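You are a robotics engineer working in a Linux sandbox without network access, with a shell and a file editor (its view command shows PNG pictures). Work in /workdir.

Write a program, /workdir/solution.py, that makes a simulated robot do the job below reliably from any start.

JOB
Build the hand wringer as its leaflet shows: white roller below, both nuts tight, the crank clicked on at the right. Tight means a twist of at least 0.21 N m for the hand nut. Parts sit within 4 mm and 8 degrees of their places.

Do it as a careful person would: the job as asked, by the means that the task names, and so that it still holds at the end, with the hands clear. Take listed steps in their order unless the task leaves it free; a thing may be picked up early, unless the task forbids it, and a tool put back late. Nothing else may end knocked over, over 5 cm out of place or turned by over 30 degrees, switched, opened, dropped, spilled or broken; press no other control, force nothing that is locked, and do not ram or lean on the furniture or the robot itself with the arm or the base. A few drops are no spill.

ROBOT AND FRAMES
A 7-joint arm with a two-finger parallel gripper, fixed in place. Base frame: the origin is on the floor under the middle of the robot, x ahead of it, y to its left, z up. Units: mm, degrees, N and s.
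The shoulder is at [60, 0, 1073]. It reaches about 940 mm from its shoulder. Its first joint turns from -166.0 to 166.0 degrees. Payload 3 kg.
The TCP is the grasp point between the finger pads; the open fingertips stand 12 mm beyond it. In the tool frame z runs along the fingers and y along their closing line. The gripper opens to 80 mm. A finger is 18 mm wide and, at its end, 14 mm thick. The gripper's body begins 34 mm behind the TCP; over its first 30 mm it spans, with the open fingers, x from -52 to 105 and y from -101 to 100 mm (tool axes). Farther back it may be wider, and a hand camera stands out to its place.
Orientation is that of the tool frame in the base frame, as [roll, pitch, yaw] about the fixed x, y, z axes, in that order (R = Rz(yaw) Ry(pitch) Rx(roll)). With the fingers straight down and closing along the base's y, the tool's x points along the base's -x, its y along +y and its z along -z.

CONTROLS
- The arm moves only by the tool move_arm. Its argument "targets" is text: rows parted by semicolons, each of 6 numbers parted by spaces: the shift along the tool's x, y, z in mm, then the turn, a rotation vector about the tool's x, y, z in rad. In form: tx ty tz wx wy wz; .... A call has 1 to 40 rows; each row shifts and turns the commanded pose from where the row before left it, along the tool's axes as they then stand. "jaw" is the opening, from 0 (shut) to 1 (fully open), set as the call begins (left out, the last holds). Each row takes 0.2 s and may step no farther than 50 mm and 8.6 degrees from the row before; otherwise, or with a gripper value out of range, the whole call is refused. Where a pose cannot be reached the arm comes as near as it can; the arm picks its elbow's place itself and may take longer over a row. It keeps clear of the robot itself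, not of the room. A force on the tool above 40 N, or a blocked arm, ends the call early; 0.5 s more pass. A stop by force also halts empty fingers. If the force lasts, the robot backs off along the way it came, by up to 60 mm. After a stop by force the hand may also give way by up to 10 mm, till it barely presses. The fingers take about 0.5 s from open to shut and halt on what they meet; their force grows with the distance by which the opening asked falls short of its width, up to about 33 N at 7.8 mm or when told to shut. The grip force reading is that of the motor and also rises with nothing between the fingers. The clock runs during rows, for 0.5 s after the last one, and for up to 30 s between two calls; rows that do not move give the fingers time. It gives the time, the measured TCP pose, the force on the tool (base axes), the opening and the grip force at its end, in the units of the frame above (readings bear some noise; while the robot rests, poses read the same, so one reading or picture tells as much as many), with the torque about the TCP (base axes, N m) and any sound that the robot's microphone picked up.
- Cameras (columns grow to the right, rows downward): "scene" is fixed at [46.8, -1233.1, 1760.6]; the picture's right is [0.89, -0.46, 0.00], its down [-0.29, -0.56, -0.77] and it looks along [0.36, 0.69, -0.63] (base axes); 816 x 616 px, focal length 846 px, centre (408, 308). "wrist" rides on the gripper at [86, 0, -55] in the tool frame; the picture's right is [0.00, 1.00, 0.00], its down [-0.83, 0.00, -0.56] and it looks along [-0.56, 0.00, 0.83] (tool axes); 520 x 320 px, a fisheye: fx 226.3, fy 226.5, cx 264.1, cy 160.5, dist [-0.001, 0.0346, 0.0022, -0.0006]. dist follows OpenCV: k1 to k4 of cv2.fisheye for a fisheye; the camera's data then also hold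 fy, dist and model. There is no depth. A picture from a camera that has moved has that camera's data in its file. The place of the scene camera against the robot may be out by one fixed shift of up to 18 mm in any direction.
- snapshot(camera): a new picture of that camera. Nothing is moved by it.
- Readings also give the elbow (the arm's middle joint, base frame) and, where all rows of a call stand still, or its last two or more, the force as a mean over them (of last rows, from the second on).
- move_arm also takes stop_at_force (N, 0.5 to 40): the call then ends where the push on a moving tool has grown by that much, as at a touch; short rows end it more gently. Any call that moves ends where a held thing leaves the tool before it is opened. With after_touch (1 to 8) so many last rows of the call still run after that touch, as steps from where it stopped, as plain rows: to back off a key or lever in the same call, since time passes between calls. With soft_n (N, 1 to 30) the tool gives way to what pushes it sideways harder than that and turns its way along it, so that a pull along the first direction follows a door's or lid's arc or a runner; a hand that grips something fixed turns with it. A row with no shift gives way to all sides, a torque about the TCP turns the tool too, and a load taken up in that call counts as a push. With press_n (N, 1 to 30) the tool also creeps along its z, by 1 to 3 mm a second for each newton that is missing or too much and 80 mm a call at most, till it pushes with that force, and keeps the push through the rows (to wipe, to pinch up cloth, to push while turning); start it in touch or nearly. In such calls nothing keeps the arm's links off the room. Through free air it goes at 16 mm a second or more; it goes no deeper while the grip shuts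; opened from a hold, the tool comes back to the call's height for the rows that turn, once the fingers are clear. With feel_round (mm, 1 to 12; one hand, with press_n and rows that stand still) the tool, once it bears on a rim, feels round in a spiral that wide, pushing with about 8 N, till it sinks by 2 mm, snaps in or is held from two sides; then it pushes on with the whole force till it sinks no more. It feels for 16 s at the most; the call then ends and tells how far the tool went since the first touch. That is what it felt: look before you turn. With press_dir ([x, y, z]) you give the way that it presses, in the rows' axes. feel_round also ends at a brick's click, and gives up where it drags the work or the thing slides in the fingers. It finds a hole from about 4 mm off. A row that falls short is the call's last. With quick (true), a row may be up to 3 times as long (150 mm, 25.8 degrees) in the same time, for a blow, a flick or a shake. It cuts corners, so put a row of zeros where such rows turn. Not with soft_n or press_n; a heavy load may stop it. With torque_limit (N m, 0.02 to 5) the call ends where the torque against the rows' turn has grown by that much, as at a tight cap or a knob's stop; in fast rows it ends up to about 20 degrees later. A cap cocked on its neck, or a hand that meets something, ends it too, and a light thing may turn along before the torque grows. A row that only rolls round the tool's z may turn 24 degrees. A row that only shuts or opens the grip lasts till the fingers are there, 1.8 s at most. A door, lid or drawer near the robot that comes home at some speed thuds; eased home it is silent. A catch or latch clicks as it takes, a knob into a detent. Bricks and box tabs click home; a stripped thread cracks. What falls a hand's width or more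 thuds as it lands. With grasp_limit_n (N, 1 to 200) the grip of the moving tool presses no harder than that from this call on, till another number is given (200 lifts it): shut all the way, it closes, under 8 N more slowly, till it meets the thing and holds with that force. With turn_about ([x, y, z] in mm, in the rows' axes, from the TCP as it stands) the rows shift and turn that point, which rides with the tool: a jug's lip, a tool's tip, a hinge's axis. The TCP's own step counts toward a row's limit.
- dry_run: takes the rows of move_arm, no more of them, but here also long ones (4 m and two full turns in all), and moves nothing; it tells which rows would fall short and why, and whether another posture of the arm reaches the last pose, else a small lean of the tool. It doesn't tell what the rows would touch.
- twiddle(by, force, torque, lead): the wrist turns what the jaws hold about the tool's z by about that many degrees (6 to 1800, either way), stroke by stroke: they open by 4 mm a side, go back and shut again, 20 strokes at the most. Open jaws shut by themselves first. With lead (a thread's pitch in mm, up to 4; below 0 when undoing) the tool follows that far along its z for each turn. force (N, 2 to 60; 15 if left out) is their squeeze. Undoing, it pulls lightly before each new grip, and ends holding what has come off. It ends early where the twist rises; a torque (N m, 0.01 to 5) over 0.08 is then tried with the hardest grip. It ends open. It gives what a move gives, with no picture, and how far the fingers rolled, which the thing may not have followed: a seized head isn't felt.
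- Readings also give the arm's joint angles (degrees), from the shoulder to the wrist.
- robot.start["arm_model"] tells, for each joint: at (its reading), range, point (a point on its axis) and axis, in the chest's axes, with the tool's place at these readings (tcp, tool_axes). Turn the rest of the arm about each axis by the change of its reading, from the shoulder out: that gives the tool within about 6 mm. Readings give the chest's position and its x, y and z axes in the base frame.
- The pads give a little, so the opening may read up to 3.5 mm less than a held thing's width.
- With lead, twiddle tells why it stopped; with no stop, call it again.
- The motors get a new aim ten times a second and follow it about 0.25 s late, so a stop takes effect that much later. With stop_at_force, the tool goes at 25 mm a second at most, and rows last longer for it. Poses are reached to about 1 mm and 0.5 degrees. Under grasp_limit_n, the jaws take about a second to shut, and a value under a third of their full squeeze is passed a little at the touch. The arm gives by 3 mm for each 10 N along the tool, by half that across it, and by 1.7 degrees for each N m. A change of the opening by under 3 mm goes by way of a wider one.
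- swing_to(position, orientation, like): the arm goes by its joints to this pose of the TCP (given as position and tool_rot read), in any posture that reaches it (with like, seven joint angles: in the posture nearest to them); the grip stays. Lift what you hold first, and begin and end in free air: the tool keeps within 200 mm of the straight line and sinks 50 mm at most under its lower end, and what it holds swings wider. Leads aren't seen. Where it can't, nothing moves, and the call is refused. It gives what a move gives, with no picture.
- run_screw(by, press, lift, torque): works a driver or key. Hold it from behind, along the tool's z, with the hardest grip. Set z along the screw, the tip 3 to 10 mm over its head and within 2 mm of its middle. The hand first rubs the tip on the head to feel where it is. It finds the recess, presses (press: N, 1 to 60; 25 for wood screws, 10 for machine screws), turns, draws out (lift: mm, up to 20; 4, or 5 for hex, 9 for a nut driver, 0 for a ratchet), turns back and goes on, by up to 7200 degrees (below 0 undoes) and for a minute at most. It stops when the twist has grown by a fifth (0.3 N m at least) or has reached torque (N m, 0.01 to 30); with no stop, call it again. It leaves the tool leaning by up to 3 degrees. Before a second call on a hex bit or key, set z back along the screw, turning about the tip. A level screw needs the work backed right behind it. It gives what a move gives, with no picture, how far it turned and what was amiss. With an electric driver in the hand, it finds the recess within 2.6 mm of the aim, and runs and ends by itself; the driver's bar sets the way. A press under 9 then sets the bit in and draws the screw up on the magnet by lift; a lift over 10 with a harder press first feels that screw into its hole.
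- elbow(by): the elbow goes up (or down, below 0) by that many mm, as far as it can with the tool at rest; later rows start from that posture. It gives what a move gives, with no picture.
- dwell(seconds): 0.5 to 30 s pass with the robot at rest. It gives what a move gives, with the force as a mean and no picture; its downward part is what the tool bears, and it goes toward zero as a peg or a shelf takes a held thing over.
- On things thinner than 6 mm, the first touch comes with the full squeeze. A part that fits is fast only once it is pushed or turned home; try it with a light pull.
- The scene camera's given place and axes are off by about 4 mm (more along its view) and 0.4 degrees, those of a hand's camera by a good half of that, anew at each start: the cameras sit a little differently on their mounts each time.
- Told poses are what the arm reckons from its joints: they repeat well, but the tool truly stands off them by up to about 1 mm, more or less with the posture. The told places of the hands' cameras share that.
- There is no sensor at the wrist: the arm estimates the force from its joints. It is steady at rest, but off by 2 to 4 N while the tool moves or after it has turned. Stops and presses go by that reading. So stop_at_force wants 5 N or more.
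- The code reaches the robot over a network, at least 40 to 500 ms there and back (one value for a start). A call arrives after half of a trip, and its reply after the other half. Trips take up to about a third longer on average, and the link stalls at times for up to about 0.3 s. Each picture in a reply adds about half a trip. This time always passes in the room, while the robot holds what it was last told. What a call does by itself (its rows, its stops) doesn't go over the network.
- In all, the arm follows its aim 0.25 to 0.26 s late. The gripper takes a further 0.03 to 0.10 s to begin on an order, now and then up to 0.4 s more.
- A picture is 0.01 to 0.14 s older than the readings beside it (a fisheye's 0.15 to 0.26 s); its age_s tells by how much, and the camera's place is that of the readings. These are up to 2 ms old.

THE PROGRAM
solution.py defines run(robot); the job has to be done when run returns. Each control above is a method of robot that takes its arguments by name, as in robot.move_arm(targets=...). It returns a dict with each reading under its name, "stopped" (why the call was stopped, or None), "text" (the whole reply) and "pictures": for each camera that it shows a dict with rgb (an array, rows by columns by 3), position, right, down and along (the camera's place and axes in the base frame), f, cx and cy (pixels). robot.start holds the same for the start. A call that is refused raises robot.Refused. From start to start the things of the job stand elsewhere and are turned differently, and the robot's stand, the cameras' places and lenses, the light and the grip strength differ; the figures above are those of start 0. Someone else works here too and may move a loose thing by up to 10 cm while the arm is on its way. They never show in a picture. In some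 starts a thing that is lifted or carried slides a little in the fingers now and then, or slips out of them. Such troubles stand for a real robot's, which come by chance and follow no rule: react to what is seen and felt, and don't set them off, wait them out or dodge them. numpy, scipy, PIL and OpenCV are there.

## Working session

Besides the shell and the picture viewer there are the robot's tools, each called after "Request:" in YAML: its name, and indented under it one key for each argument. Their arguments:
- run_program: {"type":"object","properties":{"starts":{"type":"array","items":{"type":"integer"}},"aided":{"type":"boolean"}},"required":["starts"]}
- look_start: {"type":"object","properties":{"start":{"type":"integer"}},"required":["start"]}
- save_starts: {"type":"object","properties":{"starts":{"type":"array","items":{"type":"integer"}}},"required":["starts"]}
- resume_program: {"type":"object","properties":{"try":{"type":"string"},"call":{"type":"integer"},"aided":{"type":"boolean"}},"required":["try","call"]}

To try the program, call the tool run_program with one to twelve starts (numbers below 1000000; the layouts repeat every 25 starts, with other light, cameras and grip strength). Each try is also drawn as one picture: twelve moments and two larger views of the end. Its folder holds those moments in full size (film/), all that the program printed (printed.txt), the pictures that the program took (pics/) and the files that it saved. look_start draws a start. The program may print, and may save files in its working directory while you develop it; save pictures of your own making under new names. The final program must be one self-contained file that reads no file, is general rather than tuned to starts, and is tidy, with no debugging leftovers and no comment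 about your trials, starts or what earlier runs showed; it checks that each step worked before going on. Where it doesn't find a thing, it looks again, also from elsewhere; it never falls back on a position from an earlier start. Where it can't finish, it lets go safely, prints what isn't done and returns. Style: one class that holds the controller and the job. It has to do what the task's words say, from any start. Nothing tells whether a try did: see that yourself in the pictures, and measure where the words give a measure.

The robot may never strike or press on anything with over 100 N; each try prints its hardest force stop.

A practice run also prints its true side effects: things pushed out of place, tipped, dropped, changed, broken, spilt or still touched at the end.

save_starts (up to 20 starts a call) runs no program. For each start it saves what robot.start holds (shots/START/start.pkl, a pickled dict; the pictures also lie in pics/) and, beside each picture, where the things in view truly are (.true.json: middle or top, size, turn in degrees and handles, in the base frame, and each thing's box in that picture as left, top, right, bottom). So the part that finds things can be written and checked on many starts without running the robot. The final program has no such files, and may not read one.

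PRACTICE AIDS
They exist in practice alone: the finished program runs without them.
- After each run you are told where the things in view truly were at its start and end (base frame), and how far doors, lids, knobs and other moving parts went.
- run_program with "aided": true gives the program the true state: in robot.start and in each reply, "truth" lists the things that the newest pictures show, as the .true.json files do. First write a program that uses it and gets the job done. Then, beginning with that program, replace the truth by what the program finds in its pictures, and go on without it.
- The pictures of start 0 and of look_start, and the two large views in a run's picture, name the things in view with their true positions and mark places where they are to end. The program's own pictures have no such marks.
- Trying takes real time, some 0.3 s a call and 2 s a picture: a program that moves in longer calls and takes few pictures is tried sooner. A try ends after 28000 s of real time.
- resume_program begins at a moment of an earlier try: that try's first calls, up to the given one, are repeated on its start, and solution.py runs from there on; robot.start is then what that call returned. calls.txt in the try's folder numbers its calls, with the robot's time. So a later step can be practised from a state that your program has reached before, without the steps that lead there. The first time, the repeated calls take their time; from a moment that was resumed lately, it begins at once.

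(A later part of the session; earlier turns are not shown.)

Request:
run_program:
  starts: [300,301,303,305,308,309,311,313,316,319,321,324]

```text
start 300: the program ran to its end; ended at 1459 s after 705 calls; force stops 0; side effects: none; picture: runs/034_start300/film.png
truly, at the start (base frame, mm): drain pan middle [707.0, 151.0, 752.0], turned 74.0 degrees; bearing block middle [491.0, 166.0, 762.0], turned -26.0 degrees; bearing block middle [519.0, 234.0, 762.0], turned 117.0 degrees; bearing block middle [517.0, 290.0, 750.0], turned 178.0 degrees; bearing block middle [387.0, 230.0, 762.0], turned -164.0 degrees; pressure pad middle [524.0, 40.0, 755.0], turned 105.0 degrees; buffer middle [404.0, 165.0, 752.0], turned -48.0 degrees; pressure pad middle [366.0, -43.0, 748.0], turned -13.0 degrees; buffer middle [702.0, 6.0, 752.0], turned -64.0 degrees; drive roller middle [504.0, -193.0, 765.0], turned 0.0 degrees; top roller middle [429.0, -180.0, 765.0], turned 0.0 degrees; top beam middle [621.0, -627.0, 748.0], turned 166.0 degrees; hand nut middle [694.0, -405.0, 750.0], turned 83.0 degrees; hand nut middle [603.0, -461.0, 750.0], turned -177.0 degrees; crank middle [528.0, -447.0, 771.0], turned 76.0 degrees; wringer frame middle [634.0, -180.0, 835.0], turned -90.0 degrees
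truly, at the end (base frame, mm): drain pan middle [633.0, -180.0, 766.0], turned 89.0 degrees; bearing block middle [634.0, -55.0, 807.0], turned 90.0 degrees; bearing block middle [632.0, -304.0, 807.0], turned 90.0 degrees; bearing block middle [632.0, -304.0, 848.0], turned 90.0 degrees; bearing block middle [634.0, -55.0, 848.0], turned 90.0 degrees; buffer middle [633.0, -305.0, 890.0], turned -72.0 degrees; pressure pad middle [633.0, -305.0, 881.0], turned 90.0 degrees; drive roller middle [633.0, -191.0, 820.0], turned 0.0 degrees; top roller middle [634.0, -178.0, 861.0], turned 0.0 degrees; top beam middle [633.0, -181.0, 908.0], turned -90.0 degrees; hand nut middle [613.0, -55.0, 923.0], turned 27.0 degrees; hand nut middle [653.0, -305.0, 923.0], turned 152.0 degrees; crank middle [632.0, -360.0, 793.0], turned 179.0 degrees; wringer frame middle [633.0, -180.0, 835.0], turned -90.0 degrees; wringer board middle [549.0, -180.0, 747.0], turned -90.0 degrees; wringer leaflet middle [845.0, -196.0, 863.0], turned -86.0 degrees
Trying again: the buffer slipped out of the fingers.
solution.py:815: RuntimeWarning: divide by zero encountered in scalar divide
  tip = np.degrees(np.arcsin(min(0.55, BOARD_THICK / np.ptp(apply(flat, sort.body.corners) @ downhill))))
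The wringer is built.

start 301: the program ran to its end; ended at 1441 s after 812 calls; force stops 0; side effects: none; picture: runs/034_start301/film.png
truly, at the start (base frame, mm): drain pan middle [379.0, 571.0, 751.0], turned -128.0 degrees; bearing block middle [13.0, 486.0, 750.0], turned 89.0 degrees; bearing block middle [76.0, 416.0, 762.0], turned -4.0 degrees; bearing block middle [206.0, 602.0, 762.0], turned -38.0 degrees; bearing block middle [118.0, 487.0, 762.0], turned -59.0 degrees; pressure pad middle [81.0, 567.0, 743.0], turned -95.0 degrees; buffer middle [52.0, 517.0, 740.0], turned 148.0 degrees; pressure pad middle [143.0, 309.0, 750.0], turned 146.0 degrees; buffer middle [184.0, 389.0, 752.0], turned 57.0 degrees; drive roller middle [422.0, 220.0, 765.0], turned 45.0 degrees; top roller middle [360.0, 176.0, 765.0], turned 45.0 degrees; top beam middle [782.0, 30.0, 749.0], turned -153.0 degrees; hand nut middle [701.0, 210.0, 750.0], turned -68.0 degrees; hand nut middle [680.0, 96.0, 750.0], turned -85.0 degrees; crank middle [582.0, 15.0, 771.0], turned -103.0 degrees
truly, at the end (base frame, mm): drain pan middle [504.0, 321.0, 766.0], turned -44.0 degrees; bearing block middle [593.0, 232.0, 807.0], turned 135.0 degrees; bearing block middle [592.0, 232.0, 848.0], turned -45.0 degrees; pressure pad middle [593.0, 232.0, 881.0], turned 135.0 degrees; buffer middle [592.0, 232.0, 890.0], turned 89.0 degrees; drive roller middle [512.0, 312.0, 820.0], turned 45.0 degrees; top roller middle [503.0, 321.0, 861.0], turned -135.0 degrees; top beam middle [504.0, 320.0, 908.0], turned 135.0 degrees; hand nut middle [607.0, 247.0, 923.0], turned 79.0 degrees; crank middle [631.0, 193.0, 793.0], turned -136.0 degrees; wringer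 frame middle [504.0, 320.0, 835.0], turned -45.0 degrees; wringer board middle [445.0, 261.0, 747.0], turned -45.0 degrees; wringer leaflet middle [701.0, 462.0, 863.0], turned -41.0 degrees; dryer ball middle [985.0, -91.0, 756.0], turned -131.0 degrees
Trying again: the bearing block slipped out of the fingers.
Trying again: the bearing block slipped out of the fingers.
Trying again: the bearing block slipped out of the fingers.
The wringer is built.

start 303: the program ran to its end; ended at 1413 s after 686 calls; force stops 0; side effects: none; picture: runs/034_start303/film.png
truly, at the start (base frame, mm): drain pan middle [611.0, 452.0, 752.0], turned 88.0 degrees; bearing block middle [462.0, 409.0, 762.0], turned -20.0 degrees; bearing block middle [532.0, 416.0, 762.0], turned 9.0 degrees; bearing block middle [357.0, 511.0, 762.0], turned -157.0 degrees; bearing block middle [354.0, 573.0, 762.0], turned -171.0 degrees; pressure pad middle [433.0, 477.0, 755.0], turned 104.0 degrees; buffer middle [369.0, 376.0, 752.0], turned 43.0 degrees; pressure pad middle [483.0, 655.0, 743.0], turned -19.0 degrees; buffer middle [404.0, 524.0, 752.0], turned -49.0 degrees; drive roller middle [454.0, 157.0, 765.0], turned 0.0 degrees; top roller middle [379.0, 170.0, 765.0], turned 0.0 degrees; top beam middle [498.0, -308.0, 737.0], turned 2.0 degrees; hand nut middle [584.0, -44.0, 750.0], turned -166.0 degrees; hand nut middle [637.0, -204.0, 750.0], turned 115.0 degrees; crank middle [533.0, -97.0, 771.0], turned -78.0 degrees; wringer board middle [499.0, 170.0, 747.0], turned -90.0 degrees
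truly, at the end (base frame, mm): drain pan middle [583.0, 169.0, 766.0], turned -91.0 degrees; bearing block middle [582.0, 44.0, 807.0], turned 90.0 degrees; bearing block middle [582.0, 44.0, 848.0], turned -90.0 degrees; pressure pad middle [582.0, 44.0, 881.0], turned -90.0 degrees; buffer middle [581.0, 44.0, 890.0], turned -95.0 degrees; drive roller middle [583.0, 159.0, 820.0], turned 0.0 degrees; top roller middle [583.0, 168.0, 861.0], turned 180.0 degrees; top beam middle [582.0, 169.0, 908.0], turned 90.0 degrees; hand nut middle [602.0, 45.0, 923.0], turned 23.0 degrees; crank middle [581.0, -10.0, 793.0], turned 5.0 degrees; wringer frame middle [583.0, 170.0, 835.0], turned -90.0 degrees; wringer leaflet middle [778.0, 94.0, 863.0], turned -90.0 degrees; wringer board middle [499.0, 170.0, 747.0], turned -90.0 degrees; dryer ball middle [632.0, -461.0, 756.0], turned -176.0 degrees
Trying again: the bearing block slipped out of the fingers.
Trying again: the blue roller slipped out of the fingers.
The wringer is built.

start 305: the program ran to its end; ended at 967 s after 519 calls; force stops 0; side effects: none; picture: runs/034_start305/film.png
truly, at the start (base frame, mm): drain pan middle [30.0, 609.0, 752.0], turned 0.0 degrees; bearing block middle [-40.0, 366.0, 762.0], turned 86.0 degrees; bearing block middle [-16.0, 547.0, 762.0], turned 27.0 degrees; bearing block middle [37.0, 539.0, 762.0], turned -9.0 degrees; bearing block middle [15.0, 343.0, 762.0], turned 129.0 degrees; pressure pad middle [138.0, 462.0, 755.0], turned 56.0 degrees; buffer middle [15.0, 705.0, 740.0], turned -38.0 degrees; buffer middle [75.0, 679.0, 740.0], turned 57.0 degrees; drive roller middle [343.0, 454.0, 765.0], turned 90.0 degrees; top roller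 middle [330.0, 379.0, 765.0], turned 90.0 degrees; top beam middle [786.0, 476.0, 748.0], turned 168.0 degrees; hand nut middle [514.0, 587.0, 750.0], turned -24.0 degrees; hand nut middle [633.0, 629.0, 750.0], turned 21.0 degrees; crank middle [553.0, 512.0, 771.0], turned -124.0 degrees; wringer board middle [330.0, 499.0, 747.0], turned 0.0 degrees; wringer frame middle [330.0, 584.0, 835.0], turned 0.0 degrees
truly, at the end (base frame, mm): drain pan middle [331.0, 584.0, 766.0], turned 180.0 degrees; bearing block middle [455.0, 584.0, 849.0], turned 0.0 degrees; bearing block middle [205.0, 584.0, 807.0], turned 180.0 degrees; bearing block middle [205.0, 584.0, 848.0], turned 180.0 degrees; bearing block middle [455.0, 584.0, 807.0], turned 0.0 degrees; pressure pad middle [205.0, 584.0, 882.0], turned 0.0 degrees; buffer middle [456.0, 584.0, 891.0], turned 142.0 degrees; pressure pad middle [456.0, 584.0, 882.0], turned 180.0 degrees; buffer middle [204.0, 584.0, 891.0], turned 42.0 degrees; drive roller middle [345.0, 584.0, 820.0], turned 90.0 degrees; top roller middle [328.0, 584.0, 862.0], turned 88.0 degrees; top beam middle [338.0, 518.0, 839.0], turned -145.0 degrees; hand nut middle [514.0, 587.0, 750.0], turned -24.0 degrees; hand nut middle [633.0, 629.0, 750.0], turned 21.0 degrees; crank middle [553.0, 512.0, 771.0], turned -124.0 degrees; wringer leaflet middle [385.0, 793.0, 863.0], turned 3.0 degrees
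Trying again: the bearing block slipped out of the fingers.
Trying again: the top beam slipped out of the fingers.
Trying again: the top beam is not seen in its place.
Trying again: the top beam cannot be got at where it lies.
Trying again: the top beam cannot be got at where it lies.
Trying again: the top beam cannot be got at where it lies.
Stopped: the top beam cannot be got at where it lies. Not done: top beam, left hand nut, right hand nut, crank.

start 308: the program ran to its end; ended at 1306 s after 634 calls; force stops 0; side effects: none; picture: runs/034_start308/film.png
truly, at the start (base frame, mm): drain pan middle [379.0, 653.0, 752.0], turned 133.0 degrees; bearing block middle [96.0, 590.0, 762.0], turned -1.0 degrees; bearing block middle [203.0, 422.0, 762.0], turned 27.0 degrees; bearing block middle [271.0, 428.0, 762.0], turned -128.0 degrees; bearing block middle [148.0, 713.0, 750.0], turned 25.0 degrees; pressure pad middle [247.0, 728.0, 755.0], turned 67.0 degrees; buffer middle [257.0, 660.0, 752.0], turned 81.0 degrees; pressure pad middle [154.0, 608.0, 755.0], turned 63.0 degrees; buffer middle [351.0, 590.0, 752.0], turned 76.0 degrees; drive roller middle [458.0, 326.0, 765.0], turned 45.0 degrees; top roller middle [395.0, 282.0, 765.0], turned 45.0 degrees; top beam middle [793.0, 83.0, 749.0], turned 57.0 degrees; hand nut middle [753.0, 298.0, 750.0], turned 35.0 degrees; hand nut middle [756.0, 207.0, 750.0], turned -2.0 degrees; crank middle [604.0, 123.0, 771.0], turned -104.0 degrees; wringer board middle [480.0, 367.0, 747.0], turned -45.0 degrees
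truly, at the end (base frame, mm): drain pan middle [539.0, 427.0, 766.0], turned 135.0 degrees; bearing block middle [451.0, 515.0, 848.0], turned 135.0 degrees; bearing block middle [628.0, 338.0, 807.0], turned -45.0 degrees; bearing block middle [452.0, 515.0, 807.0], turned -45.0 degrees; bearing block middle [628.0, 338.0, 848.0], turned -45.0 degrees; pressure pad middle [451.0, 515.0, 881.0], turned -45.0 degrees; buffer middle [628.0, 339.0, 890.0], turned -85.0 degrees; pressure pad middle [628.0, 338.0, 881.0], turned -45.0 degrees; buffer middle [452.0, 516.0, 890.0], turned -163.0 degrees; drive roller middle [549.0, 418.0, 820.0], turned 45.0 degrees; top roller middle [540.0, 427.0, 861.0], turned -135.0 degrees; top beam middle [540.0, 427.0, 908.0], turned -45.0 degrees; hand nut middle [437.0, 501.0, 923.0], turned 14.0 degrees; hand nut middle [643.0, 353.0, 923.0], turned 125.0 degrees; crank middle [668.0, 299.0, 793.0], turned -136.0 degrees; wringer frame middle [540.0, 427.0, 835.0], turned -45.0 degrees
The wringer is built.

start 309: the program ran to its end; ended at 1383 s after 717 calls; force stops 0; side effects: none; picture: runs/034_start309/film.png
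truly, at the start (base frame, mm): drain pan middle [763.0, -28.0, 752.0], turned -135.0 degrees; bearing block middle [651.0, 83.0, 762.0], turned 128.0 degrees; bearing block middle [590.0, 31.0, 762.0], turned 142.0 degrees; bearing block middle [750.0, 58.0, 762.0], turned -152.0 degrees; bearing block middle [619.0, 200.0, 762.0], turned -104.0 degrees; pressure pad middle [831.0, 120.0, 750.0], turned 152.0 degrees; buffer middle [454.0, 91.0, 740.0], turned -142.0 degrees; pressure pad middle [869.0, -25.0, 748.0], turned 173.0 degrees; buffer middle [746.0, 166.0, 752.0], turned -161.0 degrees; drive roller middle [432.0, -139.0, 765.0], turned -45.0 degrees; top roller middle [388.0, -77.0, 765.0], turned -45.0 degrees; top beam middle [224.0, -439.0, 749.0], turned -47.0 degrees; hand nut middle [403.0, -349.0, 750.0], turned -155.0 degrees; hand nut middle [358.0, -465.0, 750.0], turned -50.0 degrees; crank middle [276.0, -302.0, 771.0], turned -164.0 degrees; wringer frame middle [533.0, -222.0, 835.0], turned -135.0 degrees
truly, at the end (base frame, mm): drain pan middle [532.0, -222.0, 766.0], turned -135.0 degrees; bearing block middle [445.0, -310.0, 807.0], turned -135.0 degrees; bearing block middle [622.0, -133.0, 807.0], turned 45.0 degrees; bearing block middle [622.0, -134.0, 848.0], turned 45.0 degrees; bearing block middle [445.0, -311.0, 848.0], turned -135.0 degrees; pressure pad middle [622.0, -134.0, 881.0], turned -135.0 degrees; buffer middle [445.0, -312.0, 890.0], turned -113.0 degrees; pressure pad middle [445.0, -311.0, 881.0], turned -135.0 degrees; buffer middle [622.0, -134.0, 890.0], turned -27.0 degrees; drive roller middle [526.0, -230.0, 820.0], turned -45.0 degrees; top roller middle [534.0, -222.0, 861.0], turned -45.0 degrees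; top beam middle [532.0, -222.0, 908.0], turned 45.0 degrees; hand nut middle [459.0, -325.0, 923.0], turned 113.0 degrees; hand nut middle [607.0, -119.0, 923.0], turned 38.0 degrees; crank middle [406.0, -350.0, 793.0], turned 126.0 degrees; wringer frame middle [533.0, -222.0, 835.0], turned -135.0 degrees
The wringer is built.

start 311: the program ran to its end; ended at 1496 s after 748 calls; force stops 0; side effects: none; picture: runs/034_start311/film.png
truly, at the start (base frame, mm): drain pan middle [606.0, 513.0, 752.0], turned -26.0 degrees; bearing block middle [479.0, 702.0, 750.0], turned -153.0 degrees; bearing block middle [289.0, 616.0, 762.0], turned 129.0 degrees; bearing block middle [444.0, 553.0, 762.0], turned 65.0 degrees; bearing block middle [366.0, 652.0, 762.0], turned -22.0 degrees; pressure pad middle [321.0, 495.0, 755.0], turned -150.0 degrees; buffer middle [431.0, 499.0, 752.0], turned -175.0 degrees; pressure pad middle [388.0, 437.0, 755.0], turned -115.0 degrees; buffer middle [262.0, 477.0, 740.0], turned -165.0 degrees; drive roller middle [404.0, 207.0, 765.0], turned 0.0 degrees; top roller middle [329.0, 220.0, 765.0], turned 0.0 degrees; top beam middle [543.0, -203.0, 749.0], turned -169.0 degrees; hand nut middle [526.0, 37.0, 750.0], turned 0.0 degrees; hand nut middle [589.0, -91.0, 750.0], turned 15.0 degrees; crank middle [434.0, -29.0, 771.0], turned -177.0 degrees; wringer frame middle [534.0, 220.0, 835.0], turned -90.0 degrees
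truly, at the end (base frame, mm): drain pan middle [534.0, 220.0, 766.0], turned -91.0 degrees; bearing block middle [534.0, 96.0, 848.0], turned 90.0 degrees; bearing block middle [534.0, 346.0, 848.0], turned 90.0 degrees; bearing block middle [534.0, 346.0, 807.0], turned 90.0 degrees; bearing block middle [534.0, 96.0, 807.0], turned -90.0 degrees; pressure pad middle [533.0, 96.0, 881.0], turned 90.0 degrees; buffer middle [534.0, 346.0, 890.0], turned -48.0 degrees; pressure pad middle [534.0, 346.0, 881.0], turned -90.0 degrees; buffer middle [533.0, 96.0, 890.0], turned -149.0 degrees; drive roller middle [534.0, 209.0, 820.0], turned 0.0 degrees; top roller middle [533.0, 220.0, 861.0], turned -180.0 degrees; top beam middle [535.0, 220.0, 908.0], turned -90.0 degrees; hand nut middle [513.0, 345.0, 923.0], turned -42.0 degrees; hand nut middle [554.0, 95.0, 923.0], turned -29.0 degrees; crank middle [534.0, 41.0, 793.0], turned 1.0 degrees; wringer frame middle [534.0, 220.0, 835.0], turned -90.0 degrees
Trying again: the buffer slipped out of the fingers.
Trying again: the top beam slipped out of the fingers.
The wringer is built.

start 313: the program ran to its end; ended at 1175 s after 602 calls; force stops 0; side effects: none; picture: runs/034_start313/film.png
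truly, at the start (base frame, mm): drain pan middle [361.0, 637.0, 752.0], turned 46.0 degrees; bearing block middle [381.0, 395.0, 762.0], turned 94.0 degrees; bearing block middle [334.0, 508.0, 762.0], turned 149.0 degrees; bearing block middle [223.0, 412.0, 762.0], turned 51.0 degrees; bearing block middle [130.0, 496.0, 762.0], turned 37.0 degrees; pressure pad middle [152.0, 373.0, 750.0], turned -30.0 degrees; buffer middle [467.0, 590.0, 740.0], turned 169.0 degrees; pressure pad middle [290.0, 290.0, 755.0], turned 167.0 degrees; buffer middle [328.0, 379.0, 752.0], turned -49.0 degrees; drive roller middle [493.0, 220.0, 765.0], turned 45.0 degrees; top roller middle [431.0, 176.0, 765.0], turned 45.0 degrees; top beam middle [843.0, -73.0, 746.0], turned -115.0 degrees; hand nut middle [703.0, 112.0, 750.0], turned -156.0 degrees; hand nut middle [789.0, 148.0, 750.0], turned 122.0 degrees; crank middle [680.0, 4.0, 771.0], turned 106.0 degrees
truly, at the end (base frame, mm): drain pan middle [574.0, 320.0, 766.0], turned 135.0 degrees; bearing block middle [487.0, 409.0, 807.0], turned -45.0 degrees; bearing block middle [664.0, 232.0, 807.0], turned 135.0 degrees; bearing block middle [664.0, 232.0, 848.0], turned -45.0 degrees; pressure pad middle [664.0, 231.0, 881.0], turned 135.0 degrees; buffer middle [664.0, 231.0, 890.0], turned 5.0 degrees; drive roller middle [584.0, 312.0, 820.0], turned 45.0 degrees; top roller middle [575.0, 321.0, 861.0], turned 45.0 degrees; top beam middle [576.0, 321.0, 908.0], turned -45.0 degrees; hand nut middle [678.0, 246.0, 923.0], turned 14.0 degrees; crank middle [702.0, 192.0, 793.0], turned -135.0 degrees; wringer frame middle [575.0, 320.0, 835.0], turned -45.0 degrees; wringer board middle [516.0, 261.0, 747.0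], turned -45.0 degrees; wringer leaflet middle [757.0, 460.0, 863.0], turned -41.0 degrees; dryer ball middle [1056.0, -91.0, 756.0], turned -131.0 degrees
The wringer is built.

start 316: the program ran to its end; ended at 1267 s after 695 calls; force stops 0; side effects: none; picture: runs/034_start316/film.png
truly, at the start (base frame, mm): drain pan middle [291.0, 694.0, 752.0], turned -36.0 degrees; bearing block middle [477.0, 636.0, 742.0], turned 53.0 degrees; bearing block middle [361.0, 462.0, 762.0], turned 60.0 degrees; bearing block middle [289.0, 427.0, 762.0], turned -141.0 degrees; bearing block middle [88.0, 561.0, 750.0], turned 117.0 degrees; pressure pad middle [153.0, 508.0, 755.0], turned -143.0 degrees; buffer middle [411.0, 708.0, 740.0], turned 52.0 degrees; pressure pad middle [228.0, 612.0, 755.0], turned 71.0 degrees; buffer middle [235.0, 353.0, 740.0], turned 32.0 degrees; drive roller middle [493.0, 291.0, 765.0], turned 45.0 degrees; top roller middle [431.0, 247.0, 765.0], turned 45.0 degrees; top beam middle [797.0, 6.0, 749.0], turned -112.0 degrees; hand nut middle [715.0, 153.0, 750.0], turned 153.0 degrees; hand nut middle [827.0, 217.0, 750.0], turned -66.0 degrees; crank middle [645.0, 45.0, 771.0], turned 79.0 degrees
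truly, at the end (base frame, mm): drain pan middle [575.0, 390.0, 766.0], turned -45.0 degrees; bearing block middle [663.0, 303.0, 848.0], turned -45.0 degrees; bearing block middle [487.0, 480.0, 807.0], turned 135.0 degrees; bearing block middle [664.0, 303.0, 807.0], turned 135.0 degrees; pressure pad middle [663.0, 303.0, 881.0], turned 135.0 degrees; buffer middle [664.0, 303.0, 890.0], turned -141.0 degrees; drive roller middle [584.0, 383.0, 820.0], turned 45.0 degrees; top roller middle [576.0, 391.0, 861.0], turned 45.0 degrees; top beam middle [576.0, 391.0, 908.0], turned -45.0 degrees; hand nut middle [678.0, 317.0, 923.0], turned 76.0 degrees; crank middle [703.0, 264.0, 793.0], turned 45.0 degrees; wringer frame middle [575.0, 391.0, 835.0], turned -45.0 degrees; wringer leaflet middle [770.0, 492.0, 863.0], turned -48.0 degrees; wringer board middle [515.0, 332.0, 747.0], turned -45.0 degrees; dryer ball middle [1056.0, -20.0, 756.0], turned -131.0 degrees
Trying again: the drain pan slipped out of the fingers.
The wringer is built.

start 319: the program ran to its end; ended at 1578 s after 772 calls; force stops 0; side effects: none; picture: runs/034_start319/film.png
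truly, at the start (base frame, mm): drain pan middle [308.0, 712.0, 752.0], turned -74.0 degrees; bearing block middle [145.0, 712.0, 750.0], turned -79.0 degrees; bearing block middle [282.0, 416.0, 762.0], turned 102.0 degrees; bearing block middle [170.0, 604.0, 762.0], turned 33.0 degrees; bearing block middle [356.0, 536.0, 762.0], turned 128.0 degrees; pressure pad middle [266.0, 324.0, 743.0], turned -135.0 degrees; buffer middle [298.0, 291.0, 740.0], turned 180.0 degrees; pressure pad middle [111.0, 540.0, 755.0], turned -114.0 degrees; buffer middle [284.0, 518.0, 752.0], turned 177.0 degrees; drive roller middle [458.0, 326.0, 765.0], turned 45.0 degrees; top roller middle [395.0, 282.0, 765.0], turned 45.0 degrees; top beam middle [777.0, 9.0, 747.0], turned -168.0 degrees; hand nut middle [713.0, 289.0, 750.0], turned -45.0 degrees; hand nut middle [732.0, 161.0, 750.0], turned 150.0 degrees; crank middle [675.0, 204.0, 771.0], turned -174.0 degrees
truly, at the end (base frame, mm): drain pan middle [541.0, 427.0, 766.0], turned 135.0 degrees; bearing block middle [629.0, 339.0, 848.0], turned 135.0 degrees; bearing block middle [629.0, 339.0, 807.0], turned 135.0 degrees; bearing block middle [451.0, 516.0, 848.0], turned -45.0 degrees; bearing block middle [452.0, 515.0, 807.0], turned -45.0 degrees; buffer middle [629.0, 339.0, 890.0], turned -36.0 degrees; pressure pad middle [629.0, 339.0, 881.0], turned 135.0 degrees; drive roller middle [549.0, 418.0, 820.0], turned 45.0 degrees; top roller middle [540.0, 427.0, 861.0], turned 45.0 degrees; top beam middle [540.0, 428.0, 908.0], turned -45.0 degrees; hand nut middle [643.0, 353.0, 923.0], turned -171.0 degrees; crank middle [669.0, 299.0, 793.0], turned 48.0 degrees; wringer frame middle [540.0, 427.0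, 835.0], turned -45.0 degrees; wringer board middle [480.0, 367.0, 747.0], turned -45.0 degrees; wringer leaflet middle [744.0, 552.0, 863.0], turned -43.0 degrees; dryer ball middle [1020.0, 15.0, 756.0], turned -131.0 degrees
Trying again: the blue roller slipped out of the fingers.
Trying again: the blue roller sits badly in the fingers.
Trying again: the pressure pad slipped out of the fingers.
The wringer is built.

start 321: the program ran to its end; ended at 1427 s after 786 calls; force stops 0; side effects: none; picture: runs/034_start321/film.png
truly, at the start (base frame, mm): drain pan middle [381.0, 622.0, 752.0], turned -45.0 degrees; bearing block middle [238.0, 653.0, 762.0], turned 144.0 degrees; bearing block middle [257.0, 385.0, 762.0], turned 91.0 degrees; bearing block middle [238.0, 542.0, 762.0], turned 66.0 degrees; bearing block middle [412.0, 511.0, 762.0], turned 45.0 degrees; pressure pad middle [180.0, 638.0, 743.0], turned -42.0 degrees; buffer middle [113.0, 584.0, 740.0], turned 112.0 degrees; pressure pad middle [432.0, 673.0, 748.0], turned -175.0 degrees; buffer middle [320.0, 452.0, 752.0], turned 101.0 degrees; drive roller middle [493.0, 291.0, 765.0], turned 45.0 degrees; top roller middle [431.0, 247.0, 765.0], turned 45.0 degrees; top beam middle [792.0, -41.0, 748.0], turned -44.0 degrees; hand nut middle [769.0, 255.0, 750.0], turned 50.0 degrees; hand nut middle [804.0, 168.0, 750.0], turned 46.0 degrees; crank middle [719.0, 184.0, 771.0], turned -52.0 degrees
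truly, at the end (base frame, mm): drain pan middle [575.0, 390.0, 766.0], turned 135.0 degrees; bearing block middle [663.0, 302.0, 848.0], turned -45.0 degrees; bearing block middle [663.0, 303.0, 807.0], turned -45.0 degrees; bearing block middle [486.0, 480.0, 807.0], turned -45.0 degrees; pressure pad middle [663.0, 302.0, 881.0], turned -45.0 degrees; buffer middle [662.0, 302.0, 890.0], turned 40.0 degrees; drive roller middle [584.0, 383.0, 820.0], turned 45.0 degrees; top roller middle [575.0, 391.0, 861.0], turned 45.0 degrees; top beam middle [575.0, 391.0, 908.0], turned 135.0 degrees; hand nut middle [678.0, 317.0, 923.0], turned -111.0 degrees; crank middle [703.0, 263.0, 793.0], turned 46.0 degrees; wringer frame middle [575.0, 391.0, 835.0], turned -45.0 degrees; wringer board middle [515.0, 332.0, 747.0], turned -45.0 degrees; wringer leaflet middle [763.0, 544.0, 863.0], turned -42.0 degrees
Trying again: the bearing block slipped out of the fingers.
Trying again: the bearing block slipped out of the fingers.
Trying again: the bearing block slipped out of the fingers.
Trying again: the fingers did not close square on the pressure pad.
The wringer is built.

start 324: the program ran to its end; ended at 1304 s after 633 calls; force stops 0; side effects: none; picture: runs/034_start324/film.png
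truly, at the start (base frame, mm): drain pan middle [381.0, 480.0, 752.0], turned -45.0 degrees; bearing block middle [275.0, 569.0, 762.0], turned -103.0 degrees; bearing block middle [243.0, 324.0, 762.0], turned -127.0 degrees; bearing block middle [373.0, 401.0, 762.0], turned -144.0 degrees; bearing block middle [96.0, 379.0, 762.0], turned 162.0 degrees; pressure pad middle [267.0, 421.0, 755.0], turned -134.0 degrees; buffer middle [204.0, 293.0, 752.0], turned -146.0 degrees; pressure pad middle [150.0, 465.0, 751.0], turned 87.0 degrees; buffer middle [349.0, 310.0, 752.0], turned -25.0 degrees; drive roller middle [493.0, 149.0, 765.0], turned 45.0 degrees; top roller middle [431.0, 105.0, 765.0], turned 45.0 degrees; top beam middle [882.0, -73.0, 748.0], turned 79.0 degrees; hand nut middle [741.0, 146.0, 750.0], turned -20.0 degrees; hand nut middle [764.0, 11.0, 750.0], turned 174.0 degrees; crank middle [689.0, -43.0, 771.0], turned 37.0 degrees
truly, at the end (base frame, mm): drain pan middle [575.0, 251.0, 766.0], turned -45.0 degrees; bearing block middle [487.0, 339.0, 848.0], turned 135.0 degrees; bearing block middle [664.0, 162.0, 807.0], turned 135.0 degrees; bearing block middle [487.0, 339.0, 807.0], turned -45.0 degrees; bearing block middle [664.0, 162.0, 848.0], turned -45.0 degrees; pressure pad middle [487.0, 339.0, 881.0], turned -45.0 degrees; buffer middle [664.0, 162.0, 890.0], turned 19.0 degrees; pressure pad middle [664.0, 162.0, 881.0], turned -45.0 degrees; drive roller middle [583.0, 242.0, 820.0], turned 45.0 degrees; top roller middle [576.0, 250.0, 861.0], turned 45.0 degrees; top beam middle [576.0, 250.0, 908.0], turned 135.0 degrees; hand nut middle [678.0, 176.0, 923.0], turned -37.0 degrees; crank middle [702.0, 123.0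, 793.0], turned -135.0 degrees; wringer frame middle [576.0, 250.0, 835.0], turned -45.0 degrees; wringer board middle [516.0, 190.0, 747.0], turned -45.0 degrees; wringer leaflet middle [697.0, 451.0, 863.0], turned -50.0 degrees
The wringer is built.
```

View /workdir/runs/034_start305/film.png

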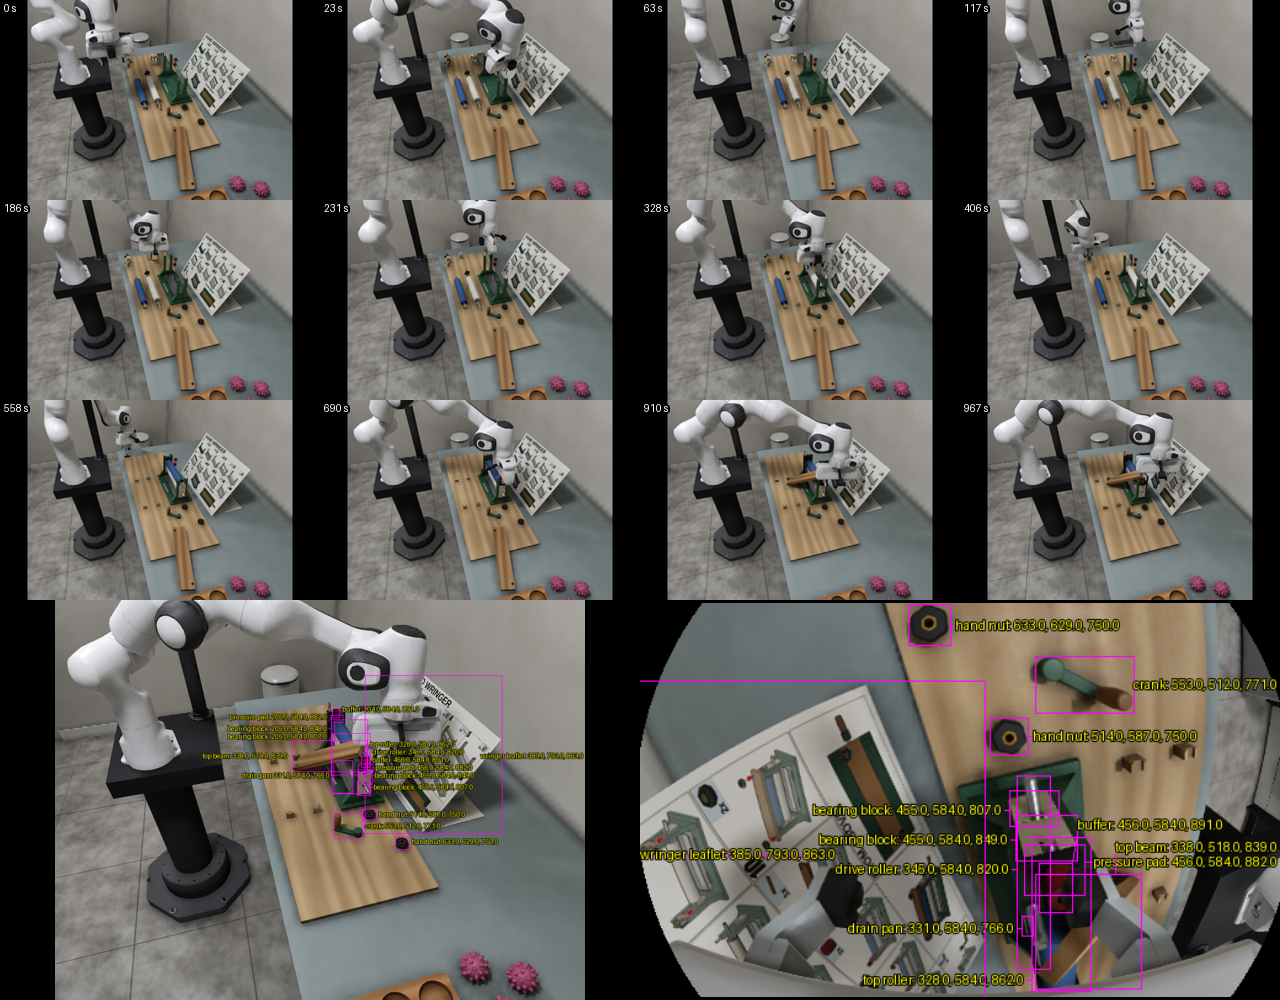

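```bash
cd /workdir && tail -75 runs/034_start305/calls.txt | cut -c1-200; ls runs/034_start305 runs/034_start305/film; cat dev/tl.py dev/tile.py; cat dev/harness.py
```

```text
444 777.6 s move_arm
445 778.9 s move_arm
446 779.8 s move_arm
447 780.2 s snapshot
448 784.1 s move_arm
449 784.9 s swing_to
450 785.4 s snapshot
451 788.3 s move_arm
452 789.4 s swing_to
453 789.8 s snapshot
454 798.2 s move_arm
455 799.2 s swing_to
456 799.6 s snapshot
457 803.8 s move_arm
458 804.9 s swing_to
459 807.7 s move_arm
460 808.9 s swing_to
461 809.3 s snapshot
462 812.8 s move_arm
463 813.6 s swing_to
464 814.0 s snapshot
465 817.2 s move_arm
466 818.0 s swing_to
467 818.5 s snapshot
468 821.4 s move_arm
469 822.2 s swing_to
470 822.6 s snapshot
471 827.6 s move_arm
472 829.0 s swing_to
473 829.4 s snapshot
474 834.1 s move_arm
475 835.2 s swing_to
476 835.6 s snapshot
477 839.9 s move_arm
478 840.9 s swing_to
479 841.3 s snapshot
480 843.5 s move_arm
481 846.9 s move_arm
482 850.2 s move_arm
483 851.5 s swing_to
484 852.7 s move_arm
485 853.5 s swing_to
486 853.9 s snapshot
487 876.0 s move_arm
488 876.7 s swing_to
489 877.1 s snapshot
490 879.8 s move_arm
491 883.0 s move_arm
492 886.4 s move_arm
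493 887.6 s swing_to
494 888.8 s move_arm
495 889.6 s swing_to
496 890.0 s snapshot
497 910.1 s move_arm
498 910.9 s swing_to
499 911.3 s snapshot
500 913.9 s move_arm
501 917.3 s move_arm
502 920.7 s move_arm
503 921.9 s swing_to
504 923.1 s move_arm
505 923.9 s swing_to
506 924.3 s snapshot
507 945.4 s move_arm
508 946.2 s swing_to
509 946.6 s snapshot
510 948.7 s move_arm
511 952.0 s move_arm
512 955.4 s move_arm
513 956.5 s swing_to
514 957.7 s move_arm
515 958.5 s swing_to
516 959.0 s snapshot
517 965.7 s move_arm
518 966.7 s move_arm
runs/034_start305:
calls.txt
film
film.png
pics
printed.txt
solution.py

runs/034_start305/film:
00_0s.png
01_23s.png
02_63s.png
03_117s.png
04_186s.png
05_231s.png
06_328s.png
07_406s.png
08_558s.png
09_690s.png
10_910s.png
11_967s.png
import sys,glob,json,numpy as np
sys.path.insert(0,'/workdir/dev'); import cam as C
run=sys.argv[1]; o,R=C.workframe(int(run.split('start')[1])%25)
T=[l.split()[:2] for l in open(f'/workdir/runs/{run}/calls.txt') if 'snapshot' in l]
P=sorted(glob.glob(f'/workdir/runs/{run}/pics/*wrist.json'),key=lambda p:int(p.split('/')[-1].split('_')[0]))[1:]
for (c,t),p in zip(T,P):
    if float(sys.argv[2])<float(t)<float(sys.argv[3]):
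        j=json.load(open(p)); print('c'+c,t,p.split('/')[-1][:-11],((np.array(j['position'])-o)@R).round(),(np.array(j['along'])@R).round(1))
import sys,cv2,numpy as np,glob
d=glob.glob(f'/workdir/runs/{sys.argv[1]}')[0]
ims=[cv2.imread(f'{d}/pics/{int(a):03d}_wrist.png') for a in sys.argv[2:]]
ims+=[0*ims[0]]*(len(ims)%2)
cv2.imwrite('/workdir/v/a.png',np.vstack([np.hstack(ims[i:i+2]) for i in range(0,len(ims),2)]))
import pickle, os, io, json, traceback
np.set_printoptions(suppress=True, linewidth=220, precision=2)
_D = Record(log=None, pics=[], seen=[], calls=0, w=None, truth=None, t0=time.process_time())
_KINDS = {k.name: k for k in (FRAME, PAN, BLOCK, PAD, BUFFER, BEAM, NUT, CRANK, WHITE_ROLLER, BLUE_ROLLER, BOARD)}
def _f(a):
    if isinstance(a, np.ndarray) and a.shape == (4, 4): a = np.r_[a[:3, 3], Rotation.from_matrix(a[:3, :3]).as_euler('xyz', degrees=True)]
    if isinstance(a, np.ndarray): return '[' + ' '.join('%.2f' % x if abs(x) < 10 else '%.1f' % x for x in a.ravel()) + ']'
    if isinstance(a, (float, np.floating)): return '%.2f' % a
    return str(a)
def LOG(*a):
    _D.log.write(' '.join(_f(x) for x in a) + '\n'); _D.log.flush()
def KEEP(picture, view):
    _D.pics.append(dict(pic=picture, tool=view.tool, width=view.width, call=_D.calls)); return len(_D.pics) - 1
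def SEEN(what, part, views, T=None):
    T = part.pose if T is None else T
    _D.seen.append((what, part.kind.name, T, [getattr(v, 'index', -1) for v in views]))
    LOG(' #%d' % (len(_D.seen) - 1), what, part.kind.name, inv(_D.w.frame) @ T, 'score', getattr(part, 'score', 0), 'pics', _D.seen[-1][3])
def TRUTH(*names):
    for t in _D.truth or ():
        p = apply(inv(_D.w.frame), t['centre'])
        if any(n in t['name'] for n in names) and abs(p[0]) < 220 and abs(p[1]) < 70: LOG('  truth', t['name'], p, t['tilt'], t['yaw'], t['foot_top_z'])
def OFF(sort, T, axes):
    name = {'white roller': 'drive roller', 'blue roller': 'top roller'}.get(sort.name, sort.name); m = apply(T, sort.middle)
    c = [np.array(t['centre']) - m for t in _D.truth or () if t['name'] == name]
    return min(c, key=np.linalg.norm) @ axes[:3, :3] if c else None
class _Robot:
    def __init__(s, r): s.r, s.start, s.Refused = r, r.start, r.Refused
    def __getattr__(s, n):
        def call(**k):
            try: r = getattr(s.r, n)(**k)
            except s.Refused as e:
                LOG('   c%d' % _D.calls, n, 'REFUSED', e); raise
            _D.calls += 1
            if n == 'snapshot': _D.truth = r.get('truth')
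            if 'position' in r:
                F = _D.w.frame if _D.w is not None and _D.w.frame is not None else np.eye(4)
                extra = {a: b for a, b in r.items() if a not in ('position', 'tool_rot', 'contact_force', 'ft_torque', 'width', 'grip_force', 'joint angles', 'elbow', 'chest position', 'chest axes', 'time_s', 'text', 'truth', 'pictures', "joints allow a turn about the tool's z of") and b}
                known = tuple(r) + ('Moved', 'Done')
                text = ' / '.join(l for l in r['text'].splitlines() if l.strip() and not l.startswith(known))
                LOG('   c%d' % _D.calls, 't%.0f' % r['time_s'], n[:5], ' '.join('%s=%s' % (a, _f(b)) for a, b in k.items() if a not in ('targets', 'position', 'orientation', 'like')), apply(inv(F), r['position']), 'F', np.array(r['contact_force']) @ F[:3, :3], 'w', r['width'], *(('g', r['grip_force']) if k.get('jaw') == 0 else ()), extra or '', text)
            return r
        return call
class _P(pickle.Pickler):
    def persistent_id(s, o): return o.name if isinstance(o, Record) and hasattr(o, 'sketch') else None
class _U(pickle.Unpickler):
    def persistent_load(s, n): return _KINDS[n]
def MARK(name):
    LOG('== MARK', name, 'call', _D.calls, 'cpu %.0f' % (time.process_time() - _D.t0))
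    with open('state_%d.pkl' % _D.calls, 'wb') as f: _P(f).dump({k: v for k, v in vars(_D.w).items() if k not in ('robot', 'reply')})
def run(robot):
    _D.log = open('log.txt', 'w'); robot = _Robot(robot)
    try:
        if robot.start.get('time_s', 1) > 0:
            path = open('/workdir/resume.txt').read().strip()
            w = _D.w = Wringer.__new__(Wringer); w.card = None; w.hints = {}; w.mirages = []; w.failed_grips = []; vars(w).update(_U(open(path, 'rb')).load()); w.robot = robot; w.resumed = True; w.clicked = False
            _D.calls = int(path.split('_')[-1][:-4]); w.reply = dict(stopped=None, text='')
        else: w = _D.w = Wringer(robot)
        (globals().get('EXPERIMENT') or Wringer.work)(w)
    except Exception:
        LOG(traceback.format_exc()); print('CRASH', traceback.format_exc()[-300:])
    finally:
        pickle.dump(dict(pics=_D.pics, seen=_D.seen, mount=_D.w.mount, frame=_D.w.frame, board=_D.w.board, wood=_D.w.wood), open('seen.pkl', 'wb'))
```

```bash
cd /workdir && python dev/tl.py 034_start305 700 970; grep -n "" runs/034_start305/calls.txt | sed -n 415,446p | cut -d: -f2- | tr '\n' ';'
```

```text
c405 710.5 450 [379. -74. 229.] [ 0.3 -0.2 -0.9]
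c410 721.9 455 [ 451. -104.  144.] [-0.1  0.  -1. ]
c414 728.1 460 [ 466. -110.  147.] [-0.1  0.  -1. ]
c419 741.4 465 [470. -95. 297.] [-0.3  0.  -1. ]
c422 747.7 468 [ 377. -192.  222.] [ 0.1  0.5 -0.9]
c426 753.8 472 [ 436. -101.  145.] [-0.1  0.  -1. ]
c430 757.3 476 [432. -96. 145.] [-0.2  0.  -1. ]
c434 763.2 480 [ 446. -100.  148.] [-0.1  0.  -1. ]
c441 772.3 488 [ 27.   1. 304.] [-0.1 -0.  -1. ]
c447 780.2 494 [ 27.   0. 322.] [-0.1  0.  -1. ]
c450 785.4 497 [  2. -84. 315.] [-0.   0.6 -0.8]
c453 789.8 500 [ 74. -40. 315.] [-0.5  0.3 -0.8]
c456 799.6 503 [ 54. -88. 283.] [-0.2  0.4 -0.9]
c461 809.3 509 [ 20.  86. 288.] [-0.1 -0.4 -0.9]
c464 814.0 512 [ 55.  12. 247.] [-0.2 -0.3 -0.9]
c467 818.5 515 [171. -24. 236.] [-0.2 -0.3 -0.9]
c470 822.6 518 [176. -44. 296.] [-0.2 -0.2 -1. ]
c473 829.4 521 [ 202. -145.  289.] [-0.3  0.3 -0.9]
c476 835.6 524 [334.  60. 235.] [-0.4 -0.1 -0.9]
c479 841.3 527 [263.  27. 226.] [-0.5  0.1 -0.9]
c486 853.9 535 [101.  48. 235.] [ 0.4  0.  -0.9]
c489 877.1 538 [102.  47. 235.] [ 0.4  0.  -0.9]
c496 890.0 545 [263.  27. 226.] [-0.5  0.1 -0.9]
c499 911.3 549 [263.  27. 226.] [-0.5  0.1 -0.9]
c506 924.3 556 [102.  47. 235.] [ 0.4  0.  -0.9]
c509 946.6 559 [102.  47. 235.] [ 0.4  0.  -0.9]
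c516 959.0 567 [264.  27. 226.] [-0.5  0.1 -0.9]
415 730.3 s move_arm;416 738.1 s move_arm;417 739.9 s move_arm;418 741.0 s swing_to;419 741.4 s snapshot;420 746.1 s move_arm;421 747.2 s swing_to;422 747.7 s snapshot;423 749.1 s move_arm;424 752.5 s move_arm;425 753.3 s swing_to;426 753.8 s snapshot;427 754.9 s move_arm;428 756.0 s move_arm;429 756.9 s swing_to;430 757.3 s snapshot;431 760.1 s move_arm;432 761.6 s move_arm;433 762.8 s move_arm;434 763.2 s snapshot;435 765.2 s move_arm;436 767.4 s move_arm;437 769.2 s move_arm;438 770.2 s move_arm;439 771.1 s swing_to;440 771.9 s move_arm;441 772.3 s snapshot;442 773.4 s move_arm;443 776.2 s move_arm;444 777.6 s move_arm;445 778.9 s move_arm;446 779.8 s move_arm;
```

View /workdir/runs/034_start305/film/11_967s.png

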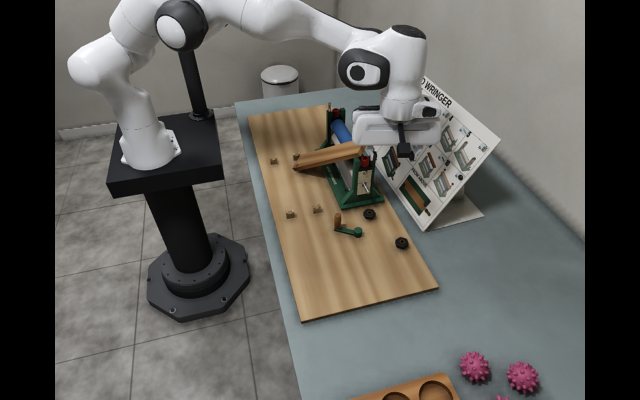

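```bash
cd /workdir && python dev/tile.py 034_start305 488 494 497 500 503 509 512 521
```

```text
(no output)
```

View /workdir/v/a.png

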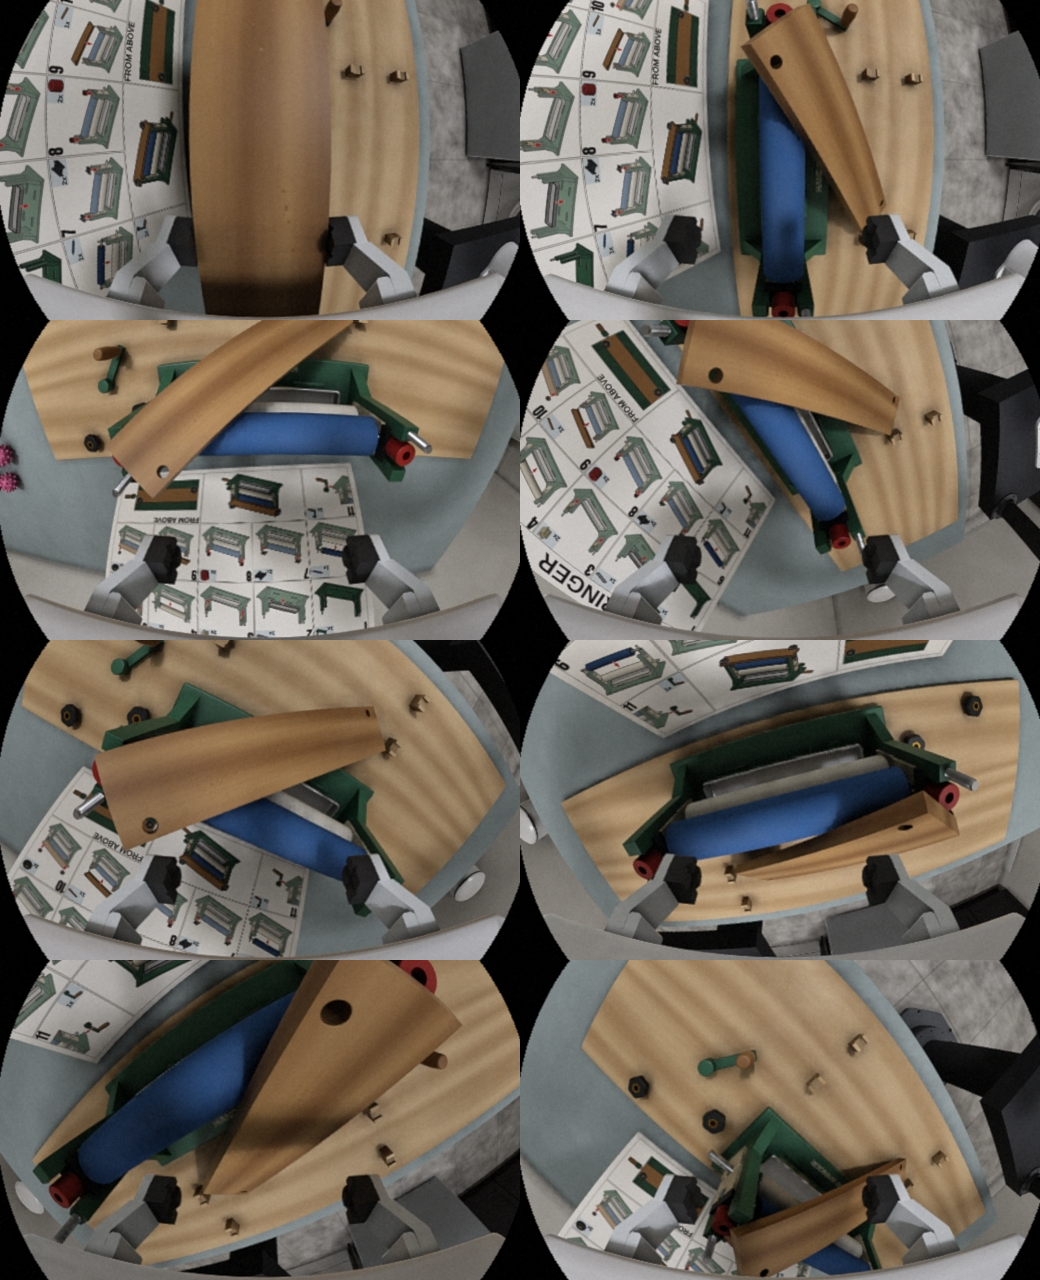

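```bash
cd /workdir && python dev/tile.py 034_start305 450 455 460 465 468 472 476 480; cat dev/sn.py
```

```text
import sys; sys.path.insert(0,'/workdir'); sys.path.insert(0,'/workdir/dev')
import solution as S
from solution import *
import pickle, glob, cam as C, warnings; warnings.simplefilter('ignore')
from off import overlay, show
S._D.log=sys.stdout
def seen(run):
    path=glob.glob(f'/workdir/runs/{run}*')[0] if not glob.glob(f'/workdir/runs/{run}') else f'/workdir/runs/{run}'
    D=Record(**pickle.load(open(path+'/seen.pkl','rb'))); D.path=path; D.cache={}
    def view(i):
        if i not in D.cache:
            p=D.pics[i]
            v=make_view(p['pic'],p['tool']@D.mount,p['tool'],p['width']) if p['tool'] is not None else make_view(p['pic'],p.get('eye',camera_pose(p['pic'])))
            if p['tool'] is not None:
                v.wood[1:]=D.wood[1:]; balance(v,D.board).wood[1:]=D.wood[1:]
            else: balance(v,D.board)
            v.index=i; D.cache[i]=v
        return D.cache[i]
    D.view=view
    return D
def state(run,call):
    path=glob.glob(f'/workdir/runs/{run}*')[0] if not glob.glob(f'/workdir/runs/{run}') else f'/workdir/runs/{run}'
    w=S._D.w=Wringer.__new__(Wringer); vars(w).update(S._U(open(f'{path}/state_{call}.pkl','rb')).load()); return w
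def tiles(ims,name,cols=4):
    h=max(i.shape[0] for i in ims); w=max(i.shape[1] for i in ims); rows=-(-len(ims)//cols)
    out=np.zeros((rows*h,min(cols,len(ims))*w,3),np.uint8)
    for k,i in enumerate(ims): out[k//cols*h:k//cols*h+i.shape[0],k%cols*w:k%cols*w+i.shape[1]]=i
    cv2.imwrite(f'/workdir/v/{name}.png',out[...,::-1])
if __name__=='__main__':
    D=seen(sys.argv[1]); ims=[]
    for a in sys.argv[2:]:
        if a[0]=='p': ims.append(D.pics[int(a[1:])]['pic']['rgb']); continue
        what,kind,T,idx=D.seen[int(a)]; k=S._KINDS[kind]
        for i in idx[-2:]: ims.append(overlay(D.view(i),[(k.body,T)],apply(T,k.middle),k.size.max()*1.25+35,300))
    tiles(ims,'sn',4 if ims[0].shape[1]<=320 else 2)
```

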